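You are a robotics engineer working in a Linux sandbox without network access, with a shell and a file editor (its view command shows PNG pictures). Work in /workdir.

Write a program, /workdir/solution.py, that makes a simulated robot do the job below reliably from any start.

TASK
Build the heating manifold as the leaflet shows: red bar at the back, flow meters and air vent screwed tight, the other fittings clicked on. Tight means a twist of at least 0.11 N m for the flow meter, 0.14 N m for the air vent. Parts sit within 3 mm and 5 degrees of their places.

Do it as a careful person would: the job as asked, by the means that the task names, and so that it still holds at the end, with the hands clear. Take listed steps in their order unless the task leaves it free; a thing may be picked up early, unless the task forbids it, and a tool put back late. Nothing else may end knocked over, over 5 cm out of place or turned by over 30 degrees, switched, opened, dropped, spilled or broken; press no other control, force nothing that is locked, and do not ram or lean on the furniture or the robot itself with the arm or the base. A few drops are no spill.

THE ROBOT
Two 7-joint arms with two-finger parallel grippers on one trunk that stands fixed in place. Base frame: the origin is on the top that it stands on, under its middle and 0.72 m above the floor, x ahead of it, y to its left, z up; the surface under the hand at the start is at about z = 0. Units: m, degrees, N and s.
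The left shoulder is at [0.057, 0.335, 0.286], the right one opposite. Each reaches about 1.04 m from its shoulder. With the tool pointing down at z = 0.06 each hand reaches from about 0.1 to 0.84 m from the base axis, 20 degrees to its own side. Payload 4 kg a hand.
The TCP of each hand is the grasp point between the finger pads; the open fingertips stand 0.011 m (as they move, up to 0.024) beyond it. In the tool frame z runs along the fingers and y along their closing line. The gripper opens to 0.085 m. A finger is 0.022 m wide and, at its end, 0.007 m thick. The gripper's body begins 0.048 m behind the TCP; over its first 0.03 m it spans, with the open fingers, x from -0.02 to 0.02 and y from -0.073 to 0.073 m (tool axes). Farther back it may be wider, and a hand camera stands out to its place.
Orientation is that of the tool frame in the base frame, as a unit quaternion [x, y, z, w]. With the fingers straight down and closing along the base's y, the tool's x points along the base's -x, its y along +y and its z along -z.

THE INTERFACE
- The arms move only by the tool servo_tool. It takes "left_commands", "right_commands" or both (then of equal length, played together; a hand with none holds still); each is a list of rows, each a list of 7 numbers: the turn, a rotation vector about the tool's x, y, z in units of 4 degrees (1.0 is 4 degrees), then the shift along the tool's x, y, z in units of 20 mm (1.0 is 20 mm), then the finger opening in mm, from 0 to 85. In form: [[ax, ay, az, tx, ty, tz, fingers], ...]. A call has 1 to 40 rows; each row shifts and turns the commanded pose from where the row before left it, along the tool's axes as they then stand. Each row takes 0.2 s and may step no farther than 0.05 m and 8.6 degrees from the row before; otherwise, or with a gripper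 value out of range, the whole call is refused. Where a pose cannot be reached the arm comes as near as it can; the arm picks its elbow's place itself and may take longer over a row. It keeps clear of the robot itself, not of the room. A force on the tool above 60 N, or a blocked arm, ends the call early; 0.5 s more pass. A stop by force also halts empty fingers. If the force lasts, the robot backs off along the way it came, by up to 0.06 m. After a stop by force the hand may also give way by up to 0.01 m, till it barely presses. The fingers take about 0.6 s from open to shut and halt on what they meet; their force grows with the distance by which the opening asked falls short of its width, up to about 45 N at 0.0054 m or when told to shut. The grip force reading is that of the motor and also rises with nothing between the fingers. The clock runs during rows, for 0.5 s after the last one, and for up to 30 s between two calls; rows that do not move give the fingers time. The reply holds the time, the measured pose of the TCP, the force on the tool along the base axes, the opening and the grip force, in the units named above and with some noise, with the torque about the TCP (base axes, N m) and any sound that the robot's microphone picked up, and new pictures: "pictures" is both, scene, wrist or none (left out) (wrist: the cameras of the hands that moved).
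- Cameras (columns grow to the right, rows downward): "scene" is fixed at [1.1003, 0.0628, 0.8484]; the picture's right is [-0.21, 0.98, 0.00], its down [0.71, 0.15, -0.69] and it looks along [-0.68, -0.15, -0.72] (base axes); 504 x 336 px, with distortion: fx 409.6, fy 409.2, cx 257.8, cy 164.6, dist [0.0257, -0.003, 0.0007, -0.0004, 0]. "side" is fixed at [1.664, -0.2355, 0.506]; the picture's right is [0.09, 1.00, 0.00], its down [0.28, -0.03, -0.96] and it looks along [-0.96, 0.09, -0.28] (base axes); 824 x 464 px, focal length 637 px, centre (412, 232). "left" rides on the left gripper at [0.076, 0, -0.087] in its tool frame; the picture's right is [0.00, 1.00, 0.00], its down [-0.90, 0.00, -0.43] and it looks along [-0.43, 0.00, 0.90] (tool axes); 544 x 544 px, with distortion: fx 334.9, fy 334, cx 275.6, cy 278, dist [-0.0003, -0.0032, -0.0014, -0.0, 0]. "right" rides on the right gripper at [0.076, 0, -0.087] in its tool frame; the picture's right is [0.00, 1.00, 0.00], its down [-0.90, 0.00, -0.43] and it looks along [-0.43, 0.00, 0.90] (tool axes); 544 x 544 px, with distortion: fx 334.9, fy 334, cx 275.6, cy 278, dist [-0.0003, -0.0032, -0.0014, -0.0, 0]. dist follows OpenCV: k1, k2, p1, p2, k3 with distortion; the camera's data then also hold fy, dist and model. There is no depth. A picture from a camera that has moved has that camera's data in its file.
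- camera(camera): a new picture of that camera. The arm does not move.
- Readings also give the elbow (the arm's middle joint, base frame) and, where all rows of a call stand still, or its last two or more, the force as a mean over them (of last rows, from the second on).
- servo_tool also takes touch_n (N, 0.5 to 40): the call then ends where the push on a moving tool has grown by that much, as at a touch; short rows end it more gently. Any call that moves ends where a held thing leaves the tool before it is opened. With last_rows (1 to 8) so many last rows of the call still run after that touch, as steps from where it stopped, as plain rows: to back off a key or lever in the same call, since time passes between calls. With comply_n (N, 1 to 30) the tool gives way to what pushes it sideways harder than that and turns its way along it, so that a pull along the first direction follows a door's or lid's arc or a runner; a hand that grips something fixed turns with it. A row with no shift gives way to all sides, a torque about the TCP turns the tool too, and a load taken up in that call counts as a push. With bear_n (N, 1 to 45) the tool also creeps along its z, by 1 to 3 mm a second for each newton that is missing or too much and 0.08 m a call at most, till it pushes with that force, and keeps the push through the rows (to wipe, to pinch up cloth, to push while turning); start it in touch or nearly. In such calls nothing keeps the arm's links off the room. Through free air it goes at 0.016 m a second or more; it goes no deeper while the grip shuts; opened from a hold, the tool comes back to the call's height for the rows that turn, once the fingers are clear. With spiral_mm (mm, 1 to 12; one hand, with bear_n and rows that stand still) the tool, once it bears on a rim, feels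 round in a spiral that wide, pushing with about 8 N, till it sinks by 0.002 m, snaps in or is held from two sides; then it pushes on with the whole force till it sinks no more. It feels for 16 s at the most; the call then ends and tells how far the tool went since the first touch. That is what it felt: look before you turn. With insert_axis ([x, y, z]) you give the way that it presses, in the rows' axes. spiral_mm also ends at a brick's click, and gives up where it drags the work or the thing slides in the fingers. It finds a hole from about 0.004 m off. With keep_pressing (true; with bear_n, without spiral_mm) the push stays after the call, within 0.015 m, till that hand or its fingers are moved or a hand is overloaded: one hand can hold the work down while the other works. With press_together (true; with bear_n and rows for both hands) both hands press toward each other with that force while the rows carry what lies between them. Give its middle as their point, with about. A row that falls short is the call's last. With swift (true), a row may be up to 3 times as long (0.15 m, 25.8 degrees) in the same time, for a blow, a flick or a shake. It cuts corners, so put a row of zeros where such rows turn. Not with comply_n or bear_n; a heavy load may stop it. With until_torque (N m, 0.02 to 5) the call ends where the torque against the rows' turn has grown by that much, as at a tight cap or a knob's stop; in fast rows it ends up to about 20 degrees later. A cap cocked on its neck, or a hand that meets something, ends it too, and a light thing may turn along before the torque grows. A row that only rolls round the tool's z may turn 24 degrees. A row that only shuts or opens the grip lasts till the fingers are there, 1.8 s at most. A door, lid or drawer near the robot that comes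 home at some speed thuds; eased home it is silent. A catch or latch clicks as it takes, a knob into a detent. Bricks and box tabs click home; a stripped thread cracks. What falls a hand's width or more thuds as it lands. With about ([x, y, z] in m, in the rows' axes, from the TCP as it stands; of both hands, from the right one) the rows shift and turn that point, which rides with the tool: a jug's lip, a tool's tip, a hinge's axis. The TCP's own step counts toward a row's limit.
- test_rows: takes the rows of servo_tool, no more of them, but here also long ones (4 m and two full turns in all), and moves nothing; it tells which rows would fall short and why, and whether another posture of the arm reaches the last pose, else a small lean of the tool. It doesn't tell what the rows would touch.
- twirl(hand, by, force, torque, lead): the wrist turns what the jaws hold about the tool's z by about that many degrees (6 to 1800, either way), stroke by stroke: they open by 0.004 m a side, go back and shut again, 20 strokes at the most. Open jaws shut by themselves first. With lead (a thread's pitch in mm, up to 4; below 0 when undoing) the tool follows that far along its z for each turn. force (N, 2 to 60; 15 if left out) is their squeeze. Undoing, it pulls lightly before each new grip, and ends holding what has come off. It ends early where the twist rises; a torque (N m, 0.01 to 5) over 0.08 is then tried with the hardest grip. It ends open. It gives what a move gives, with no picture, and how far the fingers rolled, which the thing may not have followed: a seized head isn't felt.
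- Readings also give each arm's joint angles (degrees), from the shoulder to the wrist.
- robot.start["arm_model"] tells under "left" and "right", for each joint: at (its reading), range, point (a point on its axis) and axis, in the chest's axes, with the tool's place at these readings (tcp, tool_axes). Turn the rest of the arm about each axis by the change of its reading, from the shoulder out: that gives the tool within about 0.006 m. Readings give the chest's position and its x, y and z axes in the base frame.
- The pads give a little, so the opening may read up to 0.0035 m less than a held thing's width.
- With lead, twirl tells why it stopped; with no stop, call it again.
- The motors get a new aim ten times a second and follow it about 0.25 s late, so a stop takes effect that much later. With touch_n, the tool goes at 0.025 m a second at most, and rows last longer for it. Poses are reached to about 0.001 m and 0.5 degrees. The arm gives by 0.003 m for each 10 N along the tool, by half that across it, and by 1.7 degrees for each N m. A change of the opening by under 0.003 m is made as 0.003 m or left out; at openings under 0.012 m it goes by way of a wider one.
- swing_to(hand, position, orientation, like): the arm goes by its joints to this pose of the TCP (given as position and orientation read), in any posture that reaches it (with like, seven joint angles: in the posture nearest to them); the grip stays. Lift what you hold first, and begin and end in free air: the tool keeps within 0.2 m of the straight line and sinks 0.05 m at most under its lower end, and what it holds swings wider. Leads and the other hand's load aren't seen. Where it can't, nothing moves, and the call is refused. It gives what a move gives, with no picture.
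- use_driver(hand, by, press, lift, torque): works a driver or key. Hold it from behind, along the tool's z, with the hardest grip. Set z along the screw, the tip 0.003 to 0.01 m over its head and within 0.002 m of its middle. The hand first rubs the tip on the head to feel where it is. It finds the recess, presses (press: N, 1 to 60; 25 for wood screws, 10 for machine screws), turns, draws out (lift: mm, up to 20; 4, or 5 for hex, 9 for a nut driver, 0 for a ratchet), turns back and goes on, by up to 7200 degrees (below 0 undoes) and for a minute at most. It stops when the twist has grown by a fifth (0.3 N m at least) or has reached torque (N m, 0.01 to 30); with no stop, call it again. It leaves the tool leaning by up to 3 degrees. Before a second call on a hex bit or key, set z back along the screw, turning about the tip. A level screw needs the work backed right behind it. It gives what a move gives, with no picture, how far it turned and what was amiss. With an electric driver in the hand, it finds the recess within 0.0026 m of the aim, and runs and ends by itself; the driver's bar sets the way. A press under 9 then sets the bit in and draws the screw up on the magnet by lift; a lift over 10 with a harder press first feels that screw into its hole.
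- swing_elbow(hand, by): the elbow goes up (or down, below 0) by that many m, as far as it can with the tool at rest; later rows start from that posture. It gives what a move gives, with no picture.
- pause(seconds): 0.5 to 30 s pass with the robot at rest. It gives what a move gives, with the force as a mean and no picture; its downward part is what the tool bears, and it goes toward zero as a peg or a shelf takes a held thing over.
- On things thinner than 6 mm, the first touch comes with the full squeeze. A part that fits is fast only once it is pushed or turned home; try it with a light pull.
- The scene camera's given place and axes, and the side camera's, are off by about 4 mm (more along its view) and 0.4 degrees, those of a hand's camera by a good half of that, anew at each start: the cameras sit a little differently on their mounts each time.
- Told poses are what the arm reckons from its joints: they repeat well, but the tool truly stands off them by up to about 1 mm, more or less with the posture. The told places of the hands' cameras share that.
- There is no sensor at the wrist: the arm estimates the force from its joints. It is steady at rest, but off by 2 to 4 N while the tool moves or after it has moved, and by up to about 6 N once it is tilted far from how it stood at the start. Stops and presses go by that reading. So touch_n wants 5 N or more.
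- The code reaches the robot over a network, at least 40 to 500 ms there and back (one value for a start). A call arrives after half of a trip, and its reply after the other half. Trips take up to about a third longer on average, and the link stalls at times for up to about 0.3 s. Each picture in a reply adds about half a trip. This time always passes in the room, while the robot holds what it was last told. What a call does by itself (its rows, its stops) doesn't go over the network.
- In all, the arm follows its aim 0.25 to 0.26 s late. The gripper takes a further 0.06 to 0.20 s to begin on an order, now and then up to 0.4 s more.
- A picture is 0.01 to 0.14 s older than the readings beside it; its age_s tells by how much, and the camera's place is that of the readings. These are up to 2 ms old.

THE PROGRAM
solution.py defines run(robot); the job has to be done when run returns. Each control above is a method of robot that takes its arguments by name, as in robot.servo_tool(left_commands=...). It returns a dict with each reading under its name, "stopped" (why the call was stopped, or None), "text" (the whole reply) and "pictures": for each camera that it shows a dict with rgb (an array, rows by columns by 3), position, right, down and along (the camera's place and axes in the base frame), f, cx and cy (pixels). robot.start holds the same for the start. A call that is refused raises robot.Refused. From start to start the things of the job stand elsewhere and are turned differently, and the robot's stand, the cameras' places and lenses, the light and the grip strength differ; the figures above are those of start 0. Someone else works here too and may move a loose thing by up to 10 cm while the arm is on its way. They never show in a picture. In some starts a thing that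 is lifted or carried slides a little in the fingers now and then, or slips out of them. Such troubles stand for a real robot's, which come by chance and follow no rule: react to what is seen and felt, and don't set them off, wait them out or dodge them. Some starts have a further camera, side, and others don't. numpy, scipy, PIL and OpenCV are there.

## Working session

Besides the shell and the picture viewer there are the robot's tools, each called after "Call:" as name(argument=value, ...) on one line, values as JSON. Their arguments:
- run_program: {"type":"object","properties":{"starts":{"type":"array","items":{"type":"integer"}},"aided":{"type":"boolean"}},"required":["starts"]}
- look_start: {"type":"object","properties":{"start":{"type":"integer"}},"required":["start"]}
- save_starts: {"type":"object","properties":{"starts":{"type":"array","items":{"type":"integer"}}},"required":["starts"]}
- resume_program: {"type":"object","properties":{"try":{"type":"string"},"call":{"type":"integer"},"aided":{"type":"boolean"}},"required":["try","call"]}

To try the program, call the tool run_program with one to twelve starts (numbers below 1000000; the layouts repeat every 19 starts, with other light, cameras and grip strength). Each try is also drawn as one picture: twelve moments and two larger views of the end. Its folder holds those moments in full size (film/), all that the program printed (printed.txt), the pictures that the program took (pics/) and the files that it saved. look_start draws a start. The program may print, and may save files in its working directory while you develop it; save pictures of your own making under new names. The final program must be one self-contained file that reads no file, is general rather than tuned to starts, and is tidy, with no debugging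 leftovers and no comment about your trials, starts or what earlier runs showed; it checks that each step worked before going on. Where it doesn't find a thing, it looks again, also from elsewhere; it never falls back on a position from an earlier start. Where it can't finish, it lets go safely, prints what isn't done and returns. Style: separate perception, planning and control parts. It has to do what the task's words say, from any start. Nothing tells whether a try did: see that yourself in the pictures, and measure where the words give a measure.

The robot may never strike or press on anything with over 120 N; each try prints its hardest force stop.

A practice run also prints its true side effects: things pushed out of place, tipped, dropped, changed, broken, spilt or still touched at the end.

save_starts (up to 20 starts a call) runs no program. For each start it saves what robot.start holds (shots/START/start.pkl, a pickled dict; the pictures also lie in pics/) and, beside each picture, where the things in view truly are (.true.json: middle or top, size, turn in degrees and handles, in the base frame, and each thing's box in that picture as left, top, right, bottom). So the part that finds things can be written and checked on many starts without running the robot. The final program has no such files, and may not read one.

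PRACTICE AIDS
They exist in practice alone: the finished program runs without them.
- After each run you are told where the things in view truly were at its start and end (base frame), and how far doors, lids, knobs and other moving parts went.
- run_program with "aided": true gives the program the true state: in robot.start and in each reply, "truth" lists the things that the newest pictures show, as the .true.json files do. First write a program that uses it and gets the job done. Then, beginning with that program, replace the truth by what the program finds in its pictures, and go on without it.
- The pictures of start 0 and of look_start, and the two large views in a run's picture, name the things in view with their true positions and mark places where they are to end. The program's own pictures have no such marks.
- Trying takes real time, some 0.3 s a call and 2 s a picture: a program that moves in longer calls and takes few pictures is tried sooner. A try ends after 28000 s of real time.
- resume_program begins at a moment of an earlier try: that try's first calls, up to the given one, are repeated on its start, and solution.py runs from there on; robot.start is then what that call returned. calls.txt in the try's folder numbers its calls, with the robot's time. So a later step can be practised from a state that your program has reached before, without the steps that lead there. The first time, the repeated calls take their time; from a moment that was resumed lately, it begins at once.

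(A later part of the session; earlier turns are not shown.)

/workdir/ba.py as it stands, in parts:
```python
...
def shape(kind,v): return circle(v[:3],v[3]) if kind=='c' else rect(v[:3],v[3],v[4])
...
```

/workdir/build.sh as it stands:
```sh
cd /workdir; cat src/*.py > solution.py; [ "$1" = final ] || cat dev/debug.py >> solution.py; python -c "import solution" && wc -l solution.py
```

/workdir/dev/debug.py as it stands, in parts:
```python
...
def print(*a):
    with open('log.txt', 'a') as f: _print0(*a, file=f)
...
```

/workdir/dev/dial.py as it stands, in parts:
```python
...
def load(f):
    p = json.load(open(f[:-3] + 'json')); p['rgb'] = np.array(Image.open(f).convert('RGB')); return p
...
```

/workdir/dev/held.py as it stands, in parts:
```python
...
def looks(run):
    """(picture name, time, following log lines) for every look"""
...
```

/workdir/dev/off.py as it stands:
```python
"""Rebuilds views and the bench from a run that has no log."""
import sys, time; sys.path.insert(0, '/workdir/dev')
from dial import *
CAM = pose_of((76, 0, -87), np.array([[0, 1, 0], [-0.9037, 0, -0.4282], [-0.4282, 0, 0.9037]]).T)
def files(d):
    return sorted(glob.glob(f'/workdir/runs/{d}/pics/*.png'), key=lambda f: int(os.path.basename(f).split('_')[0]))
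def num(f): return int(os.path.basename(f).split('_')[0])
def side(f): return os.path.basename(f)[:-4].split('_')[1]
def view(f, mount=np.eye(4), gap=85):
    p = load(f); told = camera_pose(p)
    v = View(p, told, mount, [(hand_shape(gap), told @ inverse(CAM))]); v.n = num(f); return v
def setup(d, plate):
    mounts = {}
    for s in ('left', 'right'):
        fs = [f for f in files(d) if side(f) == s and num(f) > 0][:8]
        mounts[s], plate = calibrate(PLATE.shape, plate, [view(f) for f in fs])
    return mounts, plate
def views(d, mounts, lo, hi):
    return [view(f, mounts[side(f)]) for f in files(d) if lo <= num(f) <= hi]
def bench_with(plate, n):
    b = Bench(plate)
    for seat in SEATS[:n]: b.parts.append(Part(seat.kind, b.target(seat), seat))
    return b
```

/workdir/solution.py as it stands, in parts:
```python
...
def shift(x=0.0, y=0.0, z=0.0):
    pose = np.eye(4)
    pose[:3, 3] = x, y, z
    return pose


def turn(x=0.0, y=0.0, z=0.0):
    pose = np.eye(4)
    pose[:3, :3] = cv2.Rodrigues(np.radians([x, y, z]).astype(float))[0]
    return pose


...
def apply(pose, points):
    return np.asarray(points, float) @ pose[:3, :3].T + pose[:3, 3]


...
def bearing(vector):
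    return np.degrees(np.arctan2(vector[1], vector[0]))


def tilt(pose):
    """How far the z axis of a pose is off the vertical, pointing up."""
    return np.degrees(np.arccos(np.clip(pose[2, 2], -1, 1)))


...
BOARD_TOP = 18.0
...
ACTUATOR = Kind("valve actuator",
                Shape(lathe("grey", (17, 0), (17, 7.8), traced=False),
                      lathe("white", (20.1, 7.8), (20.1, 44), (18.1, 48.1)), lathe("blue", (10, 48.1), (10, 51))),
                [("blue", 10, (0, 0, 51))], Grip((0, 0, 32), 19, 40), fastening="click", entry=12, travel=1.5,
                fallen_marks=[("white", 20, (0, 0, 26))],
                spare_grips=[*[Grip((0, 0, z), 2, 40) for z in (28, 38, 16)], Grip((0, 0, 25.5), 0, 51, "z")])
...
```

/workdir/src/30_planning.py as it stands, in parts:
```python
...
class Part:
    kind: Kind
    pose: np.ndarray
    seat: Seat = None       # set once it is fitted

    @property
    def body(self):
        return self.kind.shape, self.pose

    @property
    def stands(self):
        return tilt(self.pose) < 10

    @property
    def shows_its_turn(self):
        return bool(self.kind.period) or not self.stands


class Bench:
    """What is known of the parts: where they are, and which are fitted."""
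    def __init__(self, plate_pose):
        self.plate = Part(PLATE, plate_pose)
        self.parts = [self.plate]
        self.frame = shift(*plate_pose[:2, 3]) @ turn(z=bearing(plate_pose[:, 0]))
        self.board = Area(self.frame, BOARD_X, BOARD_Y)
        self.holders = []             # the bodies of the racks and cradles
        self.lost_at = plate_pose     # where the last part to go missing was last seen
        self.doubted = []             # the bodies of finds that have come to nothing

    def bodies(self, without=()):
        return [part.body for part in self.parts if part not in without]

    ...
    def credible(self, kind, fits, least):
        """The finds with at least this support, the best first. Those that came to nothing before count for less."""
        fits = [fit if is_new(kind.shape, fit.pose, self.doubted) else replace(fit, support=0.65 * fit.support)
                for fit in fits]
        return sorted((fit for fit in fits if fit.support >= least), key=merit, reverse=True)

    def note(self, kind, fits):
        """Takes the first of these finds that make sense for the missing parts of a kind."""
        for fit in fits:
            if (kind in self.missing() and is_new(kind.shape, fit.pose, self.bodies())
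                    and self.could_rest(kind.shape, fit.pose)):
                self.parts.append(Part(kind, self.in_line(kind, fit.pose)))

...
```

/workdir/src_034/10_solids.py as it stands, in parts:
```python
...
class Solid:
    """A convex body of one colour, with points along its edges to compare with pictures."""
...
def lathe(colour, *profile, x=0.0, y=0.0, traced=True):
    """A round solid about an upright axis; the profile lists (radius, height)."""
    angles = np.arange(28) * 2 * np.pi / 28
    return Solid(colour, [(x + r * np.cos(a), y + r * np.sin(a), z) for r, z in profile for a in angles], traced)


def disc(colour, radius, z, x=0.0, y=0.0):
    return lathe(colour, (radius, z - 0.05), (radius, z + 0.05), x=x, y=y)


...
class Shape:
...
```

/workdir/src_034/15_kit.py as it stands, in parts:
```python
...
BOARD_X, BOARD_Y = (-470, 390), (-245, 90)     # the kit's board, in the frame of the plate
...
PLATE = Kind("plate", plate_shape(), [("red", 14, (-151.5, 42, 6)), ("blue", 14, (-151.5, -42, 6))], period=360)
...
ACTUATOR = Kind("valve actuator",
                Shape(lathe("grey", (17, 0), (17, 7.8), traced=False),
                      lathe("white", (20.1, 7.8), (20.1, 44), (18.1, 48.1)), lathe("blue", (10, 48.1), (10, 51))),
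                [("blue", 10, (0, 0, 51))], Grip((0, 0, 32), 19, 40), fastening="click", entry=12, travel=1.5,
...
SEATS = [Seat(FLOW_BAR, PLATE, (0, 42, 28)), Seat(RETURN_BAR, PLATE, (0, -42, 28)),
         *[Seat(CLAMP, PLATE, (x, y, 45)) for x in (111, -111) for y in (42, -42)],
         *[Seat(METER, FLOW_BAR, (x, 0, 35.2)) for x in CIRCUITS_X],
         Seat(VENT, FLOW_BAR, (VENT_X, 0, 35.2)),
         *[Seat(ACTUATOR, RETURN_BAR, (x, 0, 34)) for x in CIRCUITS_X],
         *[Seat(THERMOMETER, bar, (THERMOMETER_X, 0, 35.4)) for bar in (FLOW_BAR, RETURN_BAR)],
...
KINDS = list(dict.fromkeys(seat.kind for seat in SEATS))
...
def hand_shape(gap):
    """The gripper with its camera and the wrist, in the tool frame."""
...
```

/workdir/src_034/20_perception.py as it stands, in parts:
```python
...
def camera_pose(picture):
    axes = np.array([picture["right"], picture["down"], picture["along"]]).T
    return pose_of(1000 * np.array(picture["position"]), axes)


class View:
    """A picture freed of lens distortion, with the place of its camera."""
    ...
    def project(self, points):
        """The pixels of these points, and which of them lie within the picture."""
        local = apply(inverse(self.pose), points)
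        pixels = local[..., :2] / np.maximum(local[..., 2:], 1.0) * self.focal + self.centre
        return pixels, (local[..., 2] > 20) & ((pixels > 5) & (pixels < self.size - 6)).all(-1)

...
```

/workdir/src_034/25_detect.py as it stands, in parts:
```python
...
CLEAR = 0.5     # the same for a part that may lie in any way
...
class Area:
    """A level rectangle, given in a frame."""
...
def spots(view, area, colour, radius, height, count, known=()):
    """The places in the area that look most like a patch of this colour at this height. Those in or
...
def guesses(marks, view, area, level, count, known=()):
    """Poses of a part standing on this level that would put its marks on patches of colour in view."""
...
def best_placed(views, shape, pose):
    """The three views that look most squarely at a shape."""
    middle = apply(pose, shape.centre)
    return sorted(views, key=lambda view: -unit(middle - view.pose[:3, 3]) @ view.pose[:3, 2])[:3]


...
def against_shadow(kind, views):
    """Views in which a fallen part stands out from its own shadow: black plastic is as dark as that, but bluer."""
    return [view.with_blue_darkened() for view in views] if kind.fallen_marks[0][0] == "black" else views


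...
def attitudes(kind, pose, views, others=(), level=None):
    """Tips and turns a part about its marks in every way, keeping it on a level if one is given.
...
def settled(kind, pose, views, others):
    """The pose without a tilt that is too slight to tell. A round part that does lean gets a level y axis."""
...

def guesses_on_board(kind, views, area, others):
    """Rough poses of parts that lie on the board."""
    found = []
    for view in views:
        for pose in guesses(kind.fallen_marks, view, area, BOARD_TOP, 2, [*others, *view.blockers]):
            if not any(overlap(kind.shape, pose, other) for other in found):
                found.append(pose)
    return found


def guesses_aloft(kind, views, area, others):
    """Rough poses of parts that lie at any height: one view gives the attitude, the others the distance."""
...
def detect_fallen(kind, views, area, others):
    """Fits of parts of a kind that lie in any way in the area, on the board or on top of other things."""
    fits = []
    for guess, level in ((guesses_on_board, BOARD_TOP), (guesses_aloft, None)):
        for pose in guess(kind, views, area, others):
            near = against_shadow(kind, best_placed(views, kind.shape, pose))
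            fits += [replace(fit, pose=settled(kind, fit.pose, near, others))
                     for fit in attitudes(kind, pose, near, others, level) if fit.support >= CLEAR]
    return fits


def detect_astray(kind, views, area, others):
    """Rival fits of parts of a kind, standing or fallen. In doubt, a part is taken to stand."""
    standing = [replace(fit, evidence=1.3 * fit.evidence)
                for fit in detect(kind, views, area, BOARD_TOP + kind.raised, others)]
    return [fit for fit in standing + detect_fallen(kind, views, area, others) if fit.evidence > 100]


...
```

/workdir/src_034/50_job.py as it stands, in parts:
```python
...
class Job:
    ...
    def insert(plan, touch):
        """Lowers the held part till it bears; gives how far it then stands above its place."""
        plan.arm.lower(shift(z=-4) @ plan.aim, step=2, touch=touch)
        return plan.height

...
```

```bash
cd /workdir; sh build.sh final; grep -v -E "^    [lr] t" runs/036_start130/log.txt | cut -c1-230 | head -50
```

```text
1759 solution.py
== valve actuator at (25, 0) mm on the return bar t1318.5 real 1418
  LOC valve actuator+0 (-268.3,38.4,18.0|-0.0|0.0,-0.0) d[0.3 0.6 0. ] s0.95
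  DET valve actuator 0.5s (-268.3,38.4,18.0|-0.0|0.0,-0.0)0.95
  ASTRAY valve actuator 28.6s (-268.3,38.4,18.0|-0.0|0.0,-0.0)0.95/429 t0 (-23.2,174.1,38.0|163.3|63.6,-15.6)0.56/116 t69
  LOC valve actuator+0 (-268.5,38.4,18.1|-0.0|0.0,-0.0) d[-0.2  0.   0.1] s0.96
  LOC dial thermometer+0 (218.9,-135.3,20.2|-0.0|0.0,0.0) d[-0.6 -0.7  0.2] s0.65
  LOC dial thermometer+0 (299.1,-136.1,20.1|-1.0|0.0,-0.0) d[-0.7 -0.6  0.1] s0.63
  LOC red valve handle+0 (-291.1,-199.2,17.5|-0.4|-0.0,0.0) d[ 0.  -0.1 -0.5] s0.85
  LOC blue valve handle+0 (-371.2,-198.3,18.2|-0.5|-0.0,0.0) d[-0.   0.2  0.2] s0.83
  DET valve actuator 2.4s (-268.5,38.4,18.0|-0.0|0.0,-0.0)0.96 (89.3,37.7,18.0|-0.0|0.0,-0.0)0.44
  ASTRAY valve actuator 143.5s (-268.5,38.4,18.0|-0.0|0.0,-0.0)0.96/480 t0 (-12.4,38.9,87.1|179.4|-89.1,0.6)0.59/132 t91 (40.4,37.8,93.7|-2.6|77.6,-2.5)0.56/129 t102
  NOTE valve actuator (40.4,37.8,93.7|-2.6|77.6,-2.5) t102
  BARE [-338. -105.] [-182. -141.] [-290.  -65.] [-418. -105.] [  30. -213.] [-242. -129.] [-334.  -13.] [-186. -201.] 21
  NOPLAN valve actuator (40.4,37.8,93.7|-2.6|77.6,-2.5) t102 72 places {'final': False} 1.5s
  PLAN move valve actuator t102>90 w40/56.0 right part(40.4,37.8,93.7|-2.6|77.6,-2.5) tool(12.6,39.1,99.3|177.4|-2.1,0.1) aim(-208.0,-140.6,49.3|179.2|10.0,-0.1) cost 58 1.6s
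  LOC valve actuator+0 (49.4,26.5,93.7|-1.8|77.8,-1.7) d[  9.  -11.3  -0. ] s0.18
!! MISHAP the valve actuator is not where it was t1478
Trouble: the valve actuator is not where it was.
== valve actuator at (25, 0) mm on the return bar t1479.8 real 1698
  LOC valve actuator+0 (-268.1,37.3,18.1|-0.0|0.0,-0.0) d[ 0.4 -1.1  0.1] s0.71
  DET valve actuator 0.7s (-268.0,37.3,18.0|-0.0|-0.0,-0.0)0.71 (131.4,29.6,18.0|0.0|0.0,-0.0)0.48
  ASTRAY valve actuator 31.3s (-268.0,37.3,18.0|-0.0|-0.0,-0.0)0.71/196 t0 (-124.0,121.0,81.5|-26.6|27.3,-13.3)0.55/146 t149
  LOC valve actuator+0 (-267.9,37.3,18.2|-0.0|0.0,-0.0) d[0.2 0.  0.2] s0.91
  LOC dial thermometer+0 (218.8,-135.3,20.1|-0.0|0.0,0.0) d[-0.  -0.   0.1] s0.66
  LOC dial thermometer+0 (299.1,-136.2,20.2|-1.0|0.0,-0.0) d[-0.1 -0.1  0.2] s0.64
  LOC red valve handle+0 (-291.5,-199.4,17.9|-0.5|-0.0,0.0) d[-0.4 -0.2 -0.1] s0.77
  LOC blue valve handle+0 (-371.5,-198.3,17.9|-0.6|-0.0,0.0) d[-0.3  0.  -0.1] s0.83
  DET valve actuator 2.5s (-267.9,37.3,18.0|-0.0|-0.0,-0.0)0.91 (132.8,30.5,18.0|0.0|0.0,-0.0)0.43
  ASTRAY valve actuator 148.9s (-267.9,37.3,18.0|-0.0|-0.0,-0.0)0.91/415 t0
  PLAN fit valve actuator t0>0 w40/56.0 left part(-267.9,37.3,18.0|-0.0|0.0,-0.0) tool(-267.9,37.3,59.4|-0.0|0.0,-0.0) aim(22.7,-50.4,121.4|-0.5|0.0,0.0) cost 5 0.1s
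  LOC valve actuator+0 (-268.4,38.4,18.0|-0.0|0.0,-0.0) d[-0.5  1.1 -0. ] s0.89
  LOC valve actuator+0 (-268.4,38.3,18.0|-0.0|0.0,-0.0) d[-0.  -0.1  0. ] s0.81
  GRIP valve actuator (-268.1,38.6,18.0|-0.0|0.0,-0.0) d[ 0.2  0.3 -0. ] s0.78
  HELD valve actuator  (62.7,-50.9,104.0|-0.7|0.0,0.5) d[-0.  0. -0.] rot[-0. -0.  0.] s 0.65 0.64
  LOC plate+13 (-1.2,-8.3,18.3|-0.6|0.0,0.0) d[-0.3 -0.4  0.3] s0.75
  LOC return bar+2 (-2.6,-50.6,46.3|-0.5|0.0,0.0) d[ 0.  -0.   0.3] s0.73
  HELD valve actuator  (23.0,-50.6,98.2|-0.7|0.2,0.2) d[0. 0. 0.] rot[-0. -0. -0.] s 0.77 0.77
  LOC plate+13 (-1.3,-8.2,18.3|-0.6|0.0,0.0) d[-0.1  0.1  0.3] s0.77
  LOC return bar+2 (-2.7,-50.4,46.7|-0.5|0.0,0.0) d[ 0.  -0.   0.7] s0.76
  LOC valve actuator+0 (22.5,-50.8,80.2|-0.5|0.0,0.0) d[ 0.1 -0.1  0.2] s0.88
== valve actuator at (75, 0) mm on the return bar t1684.7 real 2055
  LOC dial thermometer+0 (219.9,-135.0,20.0|-0.0|0.0,0.0) d[ 1.   0.2 -0. ] s0.63
  LOC dial thermometer+0 (300.5,-136.3,20.0|-1.0|0.0,-0.0) d[ 1.4 -0.1  0. ] s0.61
  DET valve actuator 0.5s
  ASTRAY valve actuator 26.7s
  LOC dial thermometer+0 (218.8,-135.4,20.1|-0.0|0.0,-0.0) d[-1.1 -0.4  0.1] s0.65
  LOC dial thermometer+0 (299.2,-136.3,20.0|-1.0|0.0,-0.0) d[-1.3 -0.   0. ] s0.65
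  LOC red valve handle+0 (-290.9,-199.2,17.7|-0.6|-0.0,0.0) d[ 0.6  0.2 -0.3] s0.85
  LOC blue valve handle+0 (-371.2,-198.4,18.1|-0.5|-0.0,0.0) d[ 0.2 -0.1  0.1] s0.84
  DET valve actuator 2.2s
```

```bash
cd /workdir; cat > dev/q130.py <<'E'
import sys; sys.path.insert(0, '/workdir/dev')
from off import *
np.set_printoptions(precision=1, suppress=True)
KN = {k.name: k for k in KINDS + [PLATE]}
def logged(d):
    L = pickle.load(open(f'/workdir/runs/{d}/looks.pkl', 'rb'))
    fs = [f for f in files(d) if side(f) in ('left', 'right')][-len(L['looks']):]
    def make(i):
        f, l = fs[i], L['looks'][i]
        p = load(f); told = camera_pose(p); lever, mount = L['arms'][l['side']]
        told[:3, 3] = l['pose'][:3, 3] - told[:3, :3] @ lever
        v = View(p, told, mount, [(hand_shape(round(l['gap'])), l['pose'])]); v.n = num(f); return v
    return L, make
def bench_of(d, t):
    s = pickle.load(open(f'/workdir/runs/{d}/state_{t}.pkl', 'rb')); b = Bench(np.array(s['frame']))
    b.parts = [Part(KN[n], np.array(p), None if i is None else SEATS[i]) for n, p, i in s['parts']]; b.plate = b.parts[0]
    b.holders = [(Shape(*[Solid('grey', c) for c in cs]), np.array(p)) for cs, p in s['holders']]
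    return b
if __name__ == '__main__':
    d = '036_start130'; L, make = logged(d); b = bench_of(d, '1318.5')
    area = Area(b.frame, np.add(BOARD_X, (-120, 120)), np.add(BOARD_Y, (-60, 120)))
    trench = Area(b.frame, BOARD_X, (BOARD_Y[1], BOARD_Y[1] + 50))
    for i in range(17):
        v = make(i); out = []
        if not v.project(np.array([[286., -158, 26]]))[1][0]: continue
        for colour, r, z, top in (('white', 20, 44, 26), ('white', 20, 99, 26), ('black', 10, 69, 51), ('black', 10, 51, 51)):
            s = spots(v, area, colour, r, z, 60, [*b.bodies(), *v.blockers])
            px = np.linalg.norm(v.project(s)[0] - v.project(np.array([[286., -158, top]]))[0], axis=1)
            hit = np.flatnonzero(px < 22); out.append(f"{colour}{z}: {hit[0] if len(hit) else '-'}")
        print(v.n, *out)
E
time python dev/q130.py; grep -h "CAL" runs/029_*/log.txt runs/030_*/log.txt | sed -E 's/.*\] \(([^,]*),([^,]*),[^|]*\|([^|]*)\|.*/\1,\2,\3/' | awk 'NR%2' | tr '\n' ' '
```

```text
437 white44: 8 white99: 18 black69: 17 black51: 15
439 white44: 17 white99: 28 black69: 10 black51: 13
441 white44: - white99: - black69: 17 black51: 18
444 white44: 15 white99: 29 black69: 17 black51: 14
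448 white44: - white99: - black69: 11 black51: 12
475 white44: - white99: - black69: 8 black51: 7
12.5,-18.1,-0.5 0.5,-11.7,0.2 5.7,0.3,-0.3 -3.2,-6.6,-0.5 7.3,-1.6,0.1 4.0,11.3,0.3 -2.6,-4.2,-0.0 6.5,1.8,0.1 0.8,2.2,-0.6 -0.8,4.4,0.0 -2.8,-5.1,-0.2 6.6,1.4,0.0 -9.0,5.2,0.2 -2.7,-3.5,0.1 0.4,-4.4,-0.2 6.7,2.8,-0.3 1.7,7.6,0.8 -8.0,-6.6,-0.1 6.7,-1.2,-0.1 -1.3,-5.4,0.2 -7.6,-9.2,-0.4 7.6,-2.7,0.3 14.1,1.2,-0.9 
real	0m1.139s
user	0m1.257s
sys	0m0.115s
```

```bash
cd /workdir; python - <<'E'
def edit(p, a, b):
    s = open(p).read(); assert s.count(a) == 1, (p, a, s.count(a)); open(p, 'w').write(s.replace(a, b))
P, D = 'src/30_planning.py', 'src/25_detect.py'
edit(P, """        self.frame = shift(*plate_pose[:2, 3]) @ turn(z=bearing(plate_pose[:, 0]))
        self.board = Area(self.frame, BOARD_X, BOARD_Y)
""", "")
edit(P, """    def bodies(self, without=()):""", """    @property
    def frame(self):
        return shift(*self.plate.pose[:2, 3]) @ turn(z=bearing(self.plate.pose[:, 0]))

    @property
    def board(self):
        return Area(self.frame, BOARD_X, BOARD_Y)

    def bodies(self, without=()):""")
edit(D, '''def guesses_on_board(kind, views, area, others):
    """Rough poses of parts that lie on the board."""''', '''def guesses_at_rest(kind, views, area, level, others):
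    """Rough poses of parts that lie on this level."""''')
edit(D, "guesses(kind.fallen_marks, view, area, BOARD_TOP, 2,", "guesses(kind.fallen_marks, view, area, level, 2,")
edit(D, '''    """Fits of parts of a kind that lie in any way in the area, on the board or on top of other things."""
    fits = []
    for guess, level in ((guesses_on_board, BOARD_TOP), (guesses_aloft, None)):
        for pose in guess(kind, views, area, others):
            near = against_shadow(kind, best_placed(views, kind.shape, pose))
            fits += [replace(fit, pose=settled(kind, fit.pose, near, others))
                     for fit in attitudes(kind, pose, near, others, level) if fit.support >= CLEAR]
    return fits
''', '''    """Fits of parts of a kind that lie in any way in the area: on the board, on the table
    between the board and the leaflet, or on top of other things."""
    gutter = replace(area, ys=(BOARD_Y[1], BOARD_Y[1] + 45))
    starts = [(pose, level) for zone, level in ((area, BOARD_TOP), (gutter, 0.0))
              for pose in guesses_at_rest(kind, views, zone, level, others)]
    fits = []
    for pose, level in starts + [(pose, None) for pose in guesses_aloft(kind, views, area, others)]:
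        near = against_shadow(kind, best_placed(views, kind.shape, pose))
        fits += [replace(fit, pose=settled(kind, fit.pose, near, others))
                 for fit in attitudes(kind, pose, near, others, level) if fit.support >= CLEAR]
    return fits
''')
E
sh build.sh final; awk 'length>120 {print FILENAME": "FNR}' src/*.py; grep -n "\.frame = \|\.board = " solution.py dev/debug.py; cat dev/redetect.py | head -40
cat > dev/r130.py <<'E'
import sys; sys.path.insert(0, '/workdir/dev')
from q130 import *
d = '036_start130'; L, make = logged(d)
ns = [make(i).n for i in range(len(L['looks']))][:60]
for t, idx in (('1318.5', range(0, 3)), ('1318.5', range(0, 17)), ('1479.8', range(21, 35))):
    b = bench_of(d, t); vs = [make(i) for i in idx]
    area = Area(b.frame, np.add(BOARD_X, (-120, 120)), np.add(BOARD_Y, (-60, 120)))
    t0 = time.time(); fits = b.credible(ACTUATOR, detect_astray(ACTUATOR, vs, area, b.bodies()), 0.4)
    n = len(b.parts); b.note(ACTUATOR, fits)
    print(len(vs), f'{time.time()-t0:.0f}s', [(apply(f.pose, ACTUATOR.shape.centre).round().tolist(), round(tilt(f.pose)), round(float(f.support), 2), round(f.evidence)) for f in fits[:6]], 'NOTED', [(apply(p.pose, ACTUATOR.shape.centre).round().tolist(), round(tilt(p.pose))) for p in b.parts[n:]], flush=True)
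E
python dev/r130.py
```

```text
1768 solution.py
import sys; args=sys.argv[1:]; sys.argv=['x','lib']
exec(open('/workdir/dev/plansim.py').read())
n=0
for f in sorted(glob.glob('/workdir/runs/02[78]_*/log.txt')):
    run=f.split('/')[-2]; L=open(f).read().splitlines()
    for i,l in enumerate(L):
        m=re.match(r'## DROP (.*) at row \d+ t(\d+)',l)
        if not m or args[1] not in m[1]: continue
        t=float(m[2]); kind=KN[m[1]]; R=Run(run)
        idx=[j for j,k in enumerate(R.looks) if t<k['t']<t+60 and k['pose'][2,3]>215 and k['gap']>80][:3]
        if len(idx)<3: continue
        views=[R.view(j) for j in idx]; tr=[x for v in views for x in v.truth if x['name']==kind.name and x['tilt']>15]
        if not tr: continue
        n+=1
        if n%2!=int(args[0]): continue
        b=load(run,views[0].t).bench; F=inverse(b.frame)
        b.parts=[p for p in b.parts if p.stands]; b.check_loose(views)
        area = Area(b.frame, np.add(BOARD_X, (-120, 120)), np.add(BOARD_Y, (-60, 120))); t0=time.process_time()
        fits=[x for x in b.credible(kind,detect_astray(kind,views,area,b.bodies()),0.58) if is_new(kind.shape,x.pose,b.bodies()) and b.could_rest(kind.shape,x.pose)]
        cs={tuple(apply(F,1000*np.array(x['centre'])).round().astype(int).tolist())+(x['tilt'],) for x in tr}
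        print(run[9:],int(t),*cs,'->',*[f"{apply(F@x.pose,kind.shape.centre).round().astype(int)} t{tilt(x.pose):.0f} {x.support:.2f}/{x.evidence:.0f};" for x in distinct(kind.shape,fits[:1],0)+[y for y in fits if fits and not overlap(kind.shape,y.pose,fits[0].pose)][:1]],f'{time.process_time()-t0:.0f}s',flush=True)
3 38s [([353.0, -145.0, 44.0], 0, 0.93, 287), ([286.0, -158.0, 26.0], 180, 0.9, 250), ([286.0, -158.0, 26.0], 180, 0.9, 249), ([286.0, -158.0, 26.0], 180, 0.9, 249), ([286.0, -158.0, 25.0], 0, 0.74, 286), ([286.0, -158.0, 25.0], 0, 0.74, 285)] NOTED [([286.0, -158.0, 26.0], 180)]
17 178s [([353.0, -145.0, 44.0], 0, 0.94, 320), ([286.0, -158.0, 27.0], 180, 0.9, 241), ([286.0, -158.0, 27.0], 0, 0.75, 291), ([286.0, -158.0, 27.0], 180, 0.9, 241), ([286.0, -158.0, 27.0], 0, 0.75, 290), ([286.0, -158.0, 27.0], 180, 0.9, 240)] NOTED [([286.0, -158.0, 27.0], 180)]
14 147s [([354.0, -144.0, 44.0], 0, 0.92, 283), ([252.0, -113.0, 31.0], 147, 0.53, 109)] NOTED [([252.0, -113.0, 31.0], 147)]
```

```bash
cd /workdir; python - <<'E'
def edit(p, a, b):
    s = open(p).read(); assert s.count(a) == 1, (p, a, s.count(a)); open(p, 'w').write(s.replace(a, b))
edit('src/15_kit.py', """Shape(lathe("grey", (17, 0), (17, 7.8), traced=False),
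""", """Shape(disc("black", 11.3, 0), lathe("grey", (17, 0), (17, 7.8), traced=False),
""")
edit('dev/r130.py', "(('1318.5', range(0, 3)), ('1318.5', range(0, 17)), ('1479.8', range(21, 35)))", "(('1318.5', range(0, 3)), ('1318.5', range(3, 8)))")
E
sh build.sh final; (python dev/r130.py > /tmp/r.txt 2>&1 & timeout 500 python dev/redetect.py 0 actuator > /tmp/a.txt 2>&1; wait); cat /tmp/r.txt /tmp/a.txt | cut -c1-330
```

```text
1768 solution.py
3 49s [([353.0, -145.0, 43.0], 0, 0.93, 287), ([286.0, -158.0, 27.0], 179, 0.81, 296), ([286.0, -158.0, 27.0], 179, 0.8, 294), ([286.0, -158.0, 27.0], 179, 0.8, 294), ([286.0, -158.0, 27.0], 179, 0.8, 294), ([286.0, -158.0, 27.0], 179, 0.8, 293)] NOTED [([286.0, -158.0, 27.0], 179)]
5 74s [([353.0, -145.0, 43.0], 0, 0.93, 331), ([286.0, -158.0, 26.0], 179, 0.73, 175), ([286.0, -158.0, 25.0], 0, 0.66, 173), ([286.0, -158.0, 25.0], 0, 0.65, 174), ([286.0, -158.0, 25.0], 0, 0.63, 166), ([289.0, -160.0, 24.0], 165, 0.53, 137)] NOTED [([286.0, -158.0, 26.0], 179)]
21 2013 (-133, -37, 111, 23) -> [-133  -38  111] t23 0.88/331; 49s
24 2865 (-248, 2, 38, 90) -> [-248    3   38] t89 0.82/228; 41s
33 1649 (-300, -3, 38, 90) -> [-299   -4   38] t90 0.83/243; 44s
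35 2310 (25, -1, 82, 73) -> [24 -1 83] t73 0.87/278; 45s
37 2481 (-265, -7, 38, 90) (-143, 6, 50, 180) -> [-265   -7   38] t89 0.79/274; [-144    6   51] t179 0.76/240; 41s
54 1784 (0, -40, 108, 58) -> [  0 -40 108] t58 0.91/324; 44s
71 2022 (-343, -3, 38, 90) -> [-344   -8   36] t90 0.64/216; 37s
```

```bash
cd /workdir; rm -rf src_037; cp -r src src_037; sh build.sh; python - <<'E'
import pickle, numpy as np
s=pickle.load(open('runs/035_start130/state_1341.2.pkl','rb'))
loose=[p for p in s['parts'] if p[0]=='valve actuator' and p[2] is None]
gone=min(loose,key=lambda p:p[1][1][3]); s['parts'].remove(gone)
lost=np.array(gone[1]); lost[1,3]=-150; s['lost']=lost.tolist()
l,r=s['arms']; s['arms']=[(l[0],False,20.0,l[3]),(r[0],True,r[2],r[3])]
open('solution.py','a').write(f"\n_STATE = {s!r}\nJob.ATTEMPTS = 4\n")
E
```

```text
1908 solution.py
```

Call:
resume_program(try="runs/034_start130", call=380)

```text
start 130: the program ran to its end; ended at 1860 s after 227 calls; force stops 0; side effects: none; picture: runs/037_start130/film.png
truly, at the start (base frame, m): flow bar middle [0.523, 0.09, 0.056], turned 90.0 degrees; return bar middle [0.595, 0.09, 0.056], turned 90.0 degrees; bar clamp middle [0.51, -0.15, 0.031], turned 90.0 degrees; bar clamp middle [0.51, -0.198, 0.031], turned 90.0 degrees; bar clamp middle [0.51, -0.246, 0.031], turned 90.0 degrees; bar clamp middle [0.51, -0.294, 0.031], turned 90.0 degrees; flow meter middle [0.355, 0.34, 0.052], turned 90.0 degrees; valve actuator middle [0.353, -0.145, 0.044], turned 90.0 degrees; flow meter middle [0.355, 0.402, 0.052], turned 90.0 degrees; valve actuator middle [0.353, -0.22, 0.044], turned 90.0 degrees; flow meter middle [0.355, 0.464, 0.052], turned 90.0 degrees; valve actuator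 middle [0.428, -0.145, 0.044], turned 90.0 degrees; flow meter middle [0.423, 0.34, 0.052], turned 90.0 degrees; valve actuator middle [0.428, -0.22, 0.044], turned 90.0 degrees; dial thermometer middle [0.52, 0.345, 0.033], turned 90.0 degrees; red valve handle middle [0.59, -0.165, 0.028], turned 90.0 degrees
truly, at the end (base frame, m): flow bar middle [0.354, 0.092, 0.066], turned 90.0 degrees; return bar middle [0.438, 0.09, 0.066], turned 90.0 degrees; bar clamp middle [0.438, 0.235, 0.076], turned -90.0 degrees; bar clamp middle [0.354, 0.235, 0.076], turned -90.0 degrees; bar clamp middle [0.438, 0.013, 0.076], turned -90.0 degrees; bar clamp middle [0.354, 0.013, 0.076], turned -90.0 degrees; flow meter middle [0.354, 0.099, 0.113], turned 90.0 degrees; valve actuator middle [0.438, 0.198, 0.106], turned 90.0 degrees; flow meter middle [0.354, 0.149, 0.113], turned 91.0 degrees; valve actuator middle [0.438, 0.148, 0.106], turned 50.0 degrees; flow meter middle [0.354, 0.199, 0.113], turned 88.0 degrees; valve actuator middle [0.438, 0.098, 0.106], turned 89.0 degrees; flow meter middle [0.354, 0.049, 0.113], turned 93.0 degrees; valve actuator middle [0.438, 0.048, 0.106], turned 90.0 degrees; dial thermometer middle [0.439, -0.027, 0.094], turned 91.0 degrees; red valve handle middle [0.354, -0.067, 0.1], turned 89.0 degrees
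END t1860 real 2238 cpu 138 open 0
```

```bash
cd /workdir; grep -E "MISHAP|PLAN|NOTE|lean|thud|Traceback" runs/037_start130/log.txt | cut -c1-200 | head -20; sh build.sh final; python -c "import solution"; python -m pyflakes solution.py 2>/dev/null; awk 'length>120' solution.py | wc -l; grep -n -E "open\(|pickle|truth|_STATE" solution.py; md5sum solution.py
```

```text
  NOTE valve actuator (-281.5,109.2,52.6|-90.0|-0.8,-0.9) t179
  NOPLAN valve actuator (-281.5,109.2,52.6|-90.0|-0.8,-0.9) t179 72 places {'final': False} 1.2s
  PLAN move valve actuator t179>90 w40/56.0 left part(-281.5,109.2,52.6|-90.0|-0.8,-0.9) tool(-281.5,99.3,50.7|90.0|-0.7,-35.9) aim(-323.5,-120.1,48.1|-30.1|45.1,-24.3) cost 338 1.0s
!! MISHAP the left arm was stopped: stopped in row 24 (left hand): the held thing left the tool; the commanded pose is now the measured one t1381
  NOTE valve actuator (-290.7,-40.3,38.0|0.6|89.3,0.6) t90
  PLAN move valve actuator t90>0 w40/56.0 right part(-290.7,-40.3,38.0|0.6|89.3,0.6) tool(-326.8,-40.6,45.8|-179.4|-45.3,-0.4) aim(-313.9,-129.0,54.1|179.9|45.0,-0.1) cost 194 3.4s
  NOTE valve actuator (-323.0,-129.0,18.0|-0.0|-0.0,0.0) t0
  PLAN fit valve actuator t0>0 w40/56.0 right part(-323.0,-129.0,18.0|-0.0|-0.0,0.0) tool(-323.0,-129.0,59.4|180.0|-0.0,0.0) aim(24.1,-42.1,121.4|-179.9|0.0,0.0) cost 6 0.2s
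  PLAN fit valve actuator t0>0 w40/56.0 right part(-268.8,43.2,18.0|0.6|0.0,-0.0) tool(-268.8,43.2,59.4|-179.4|0.0,-0.0) aim(74.3,-42.3,121.4|-179.9|0.0,0.0) cost 9 0.1s
  PLAN fit dial thermometer t0>0 w40/56.0 left part(301.3,-123.2,20.0|-0.4|0.0,-0.0) tool(301.3,-123.2,56.4|-0.4|0.0,-0.0) aim(-149.3,42.7,117.8|-0.3|0.0,0.0) cost 20 0.1s
  PLAN fit dial thermometer t0>0 w40/56.0 left part(220.6,-124.5,20.0|0.6|0.0,0.0) tool(220.6,-124.5,56.4|0.6|0.0,0.0) aim(-150.7,-42.9,117.8|0.1|0.0,0.0) cost 7 0.1s
  PLAN fit red valve handle t0>0 w16/32.0 right part(-288.8,-195.0,18.0|0.4|0.0,0.0) tool(-288.8,-195.0,45.7|-179.6|0.0,0.0) aim(-191.0,43.0,117.7|179.7|-0.0,0.0) cost 19 0.1s
  PLAN fit blue valve handle t0>0 w16/32.0 right part(-369.6,-194.0,18.0|0.4|-0.0,0.0) tool(-369.6,-194.0,45.7|-179.6|-0.0,0.0) aim(-192.3,-42.7,117.7|-179.9|0.0,0.0) cost 7 0.0s
1768 solution.py
0
2125715427df5ed9533fb3a437e59504  solution.py
```

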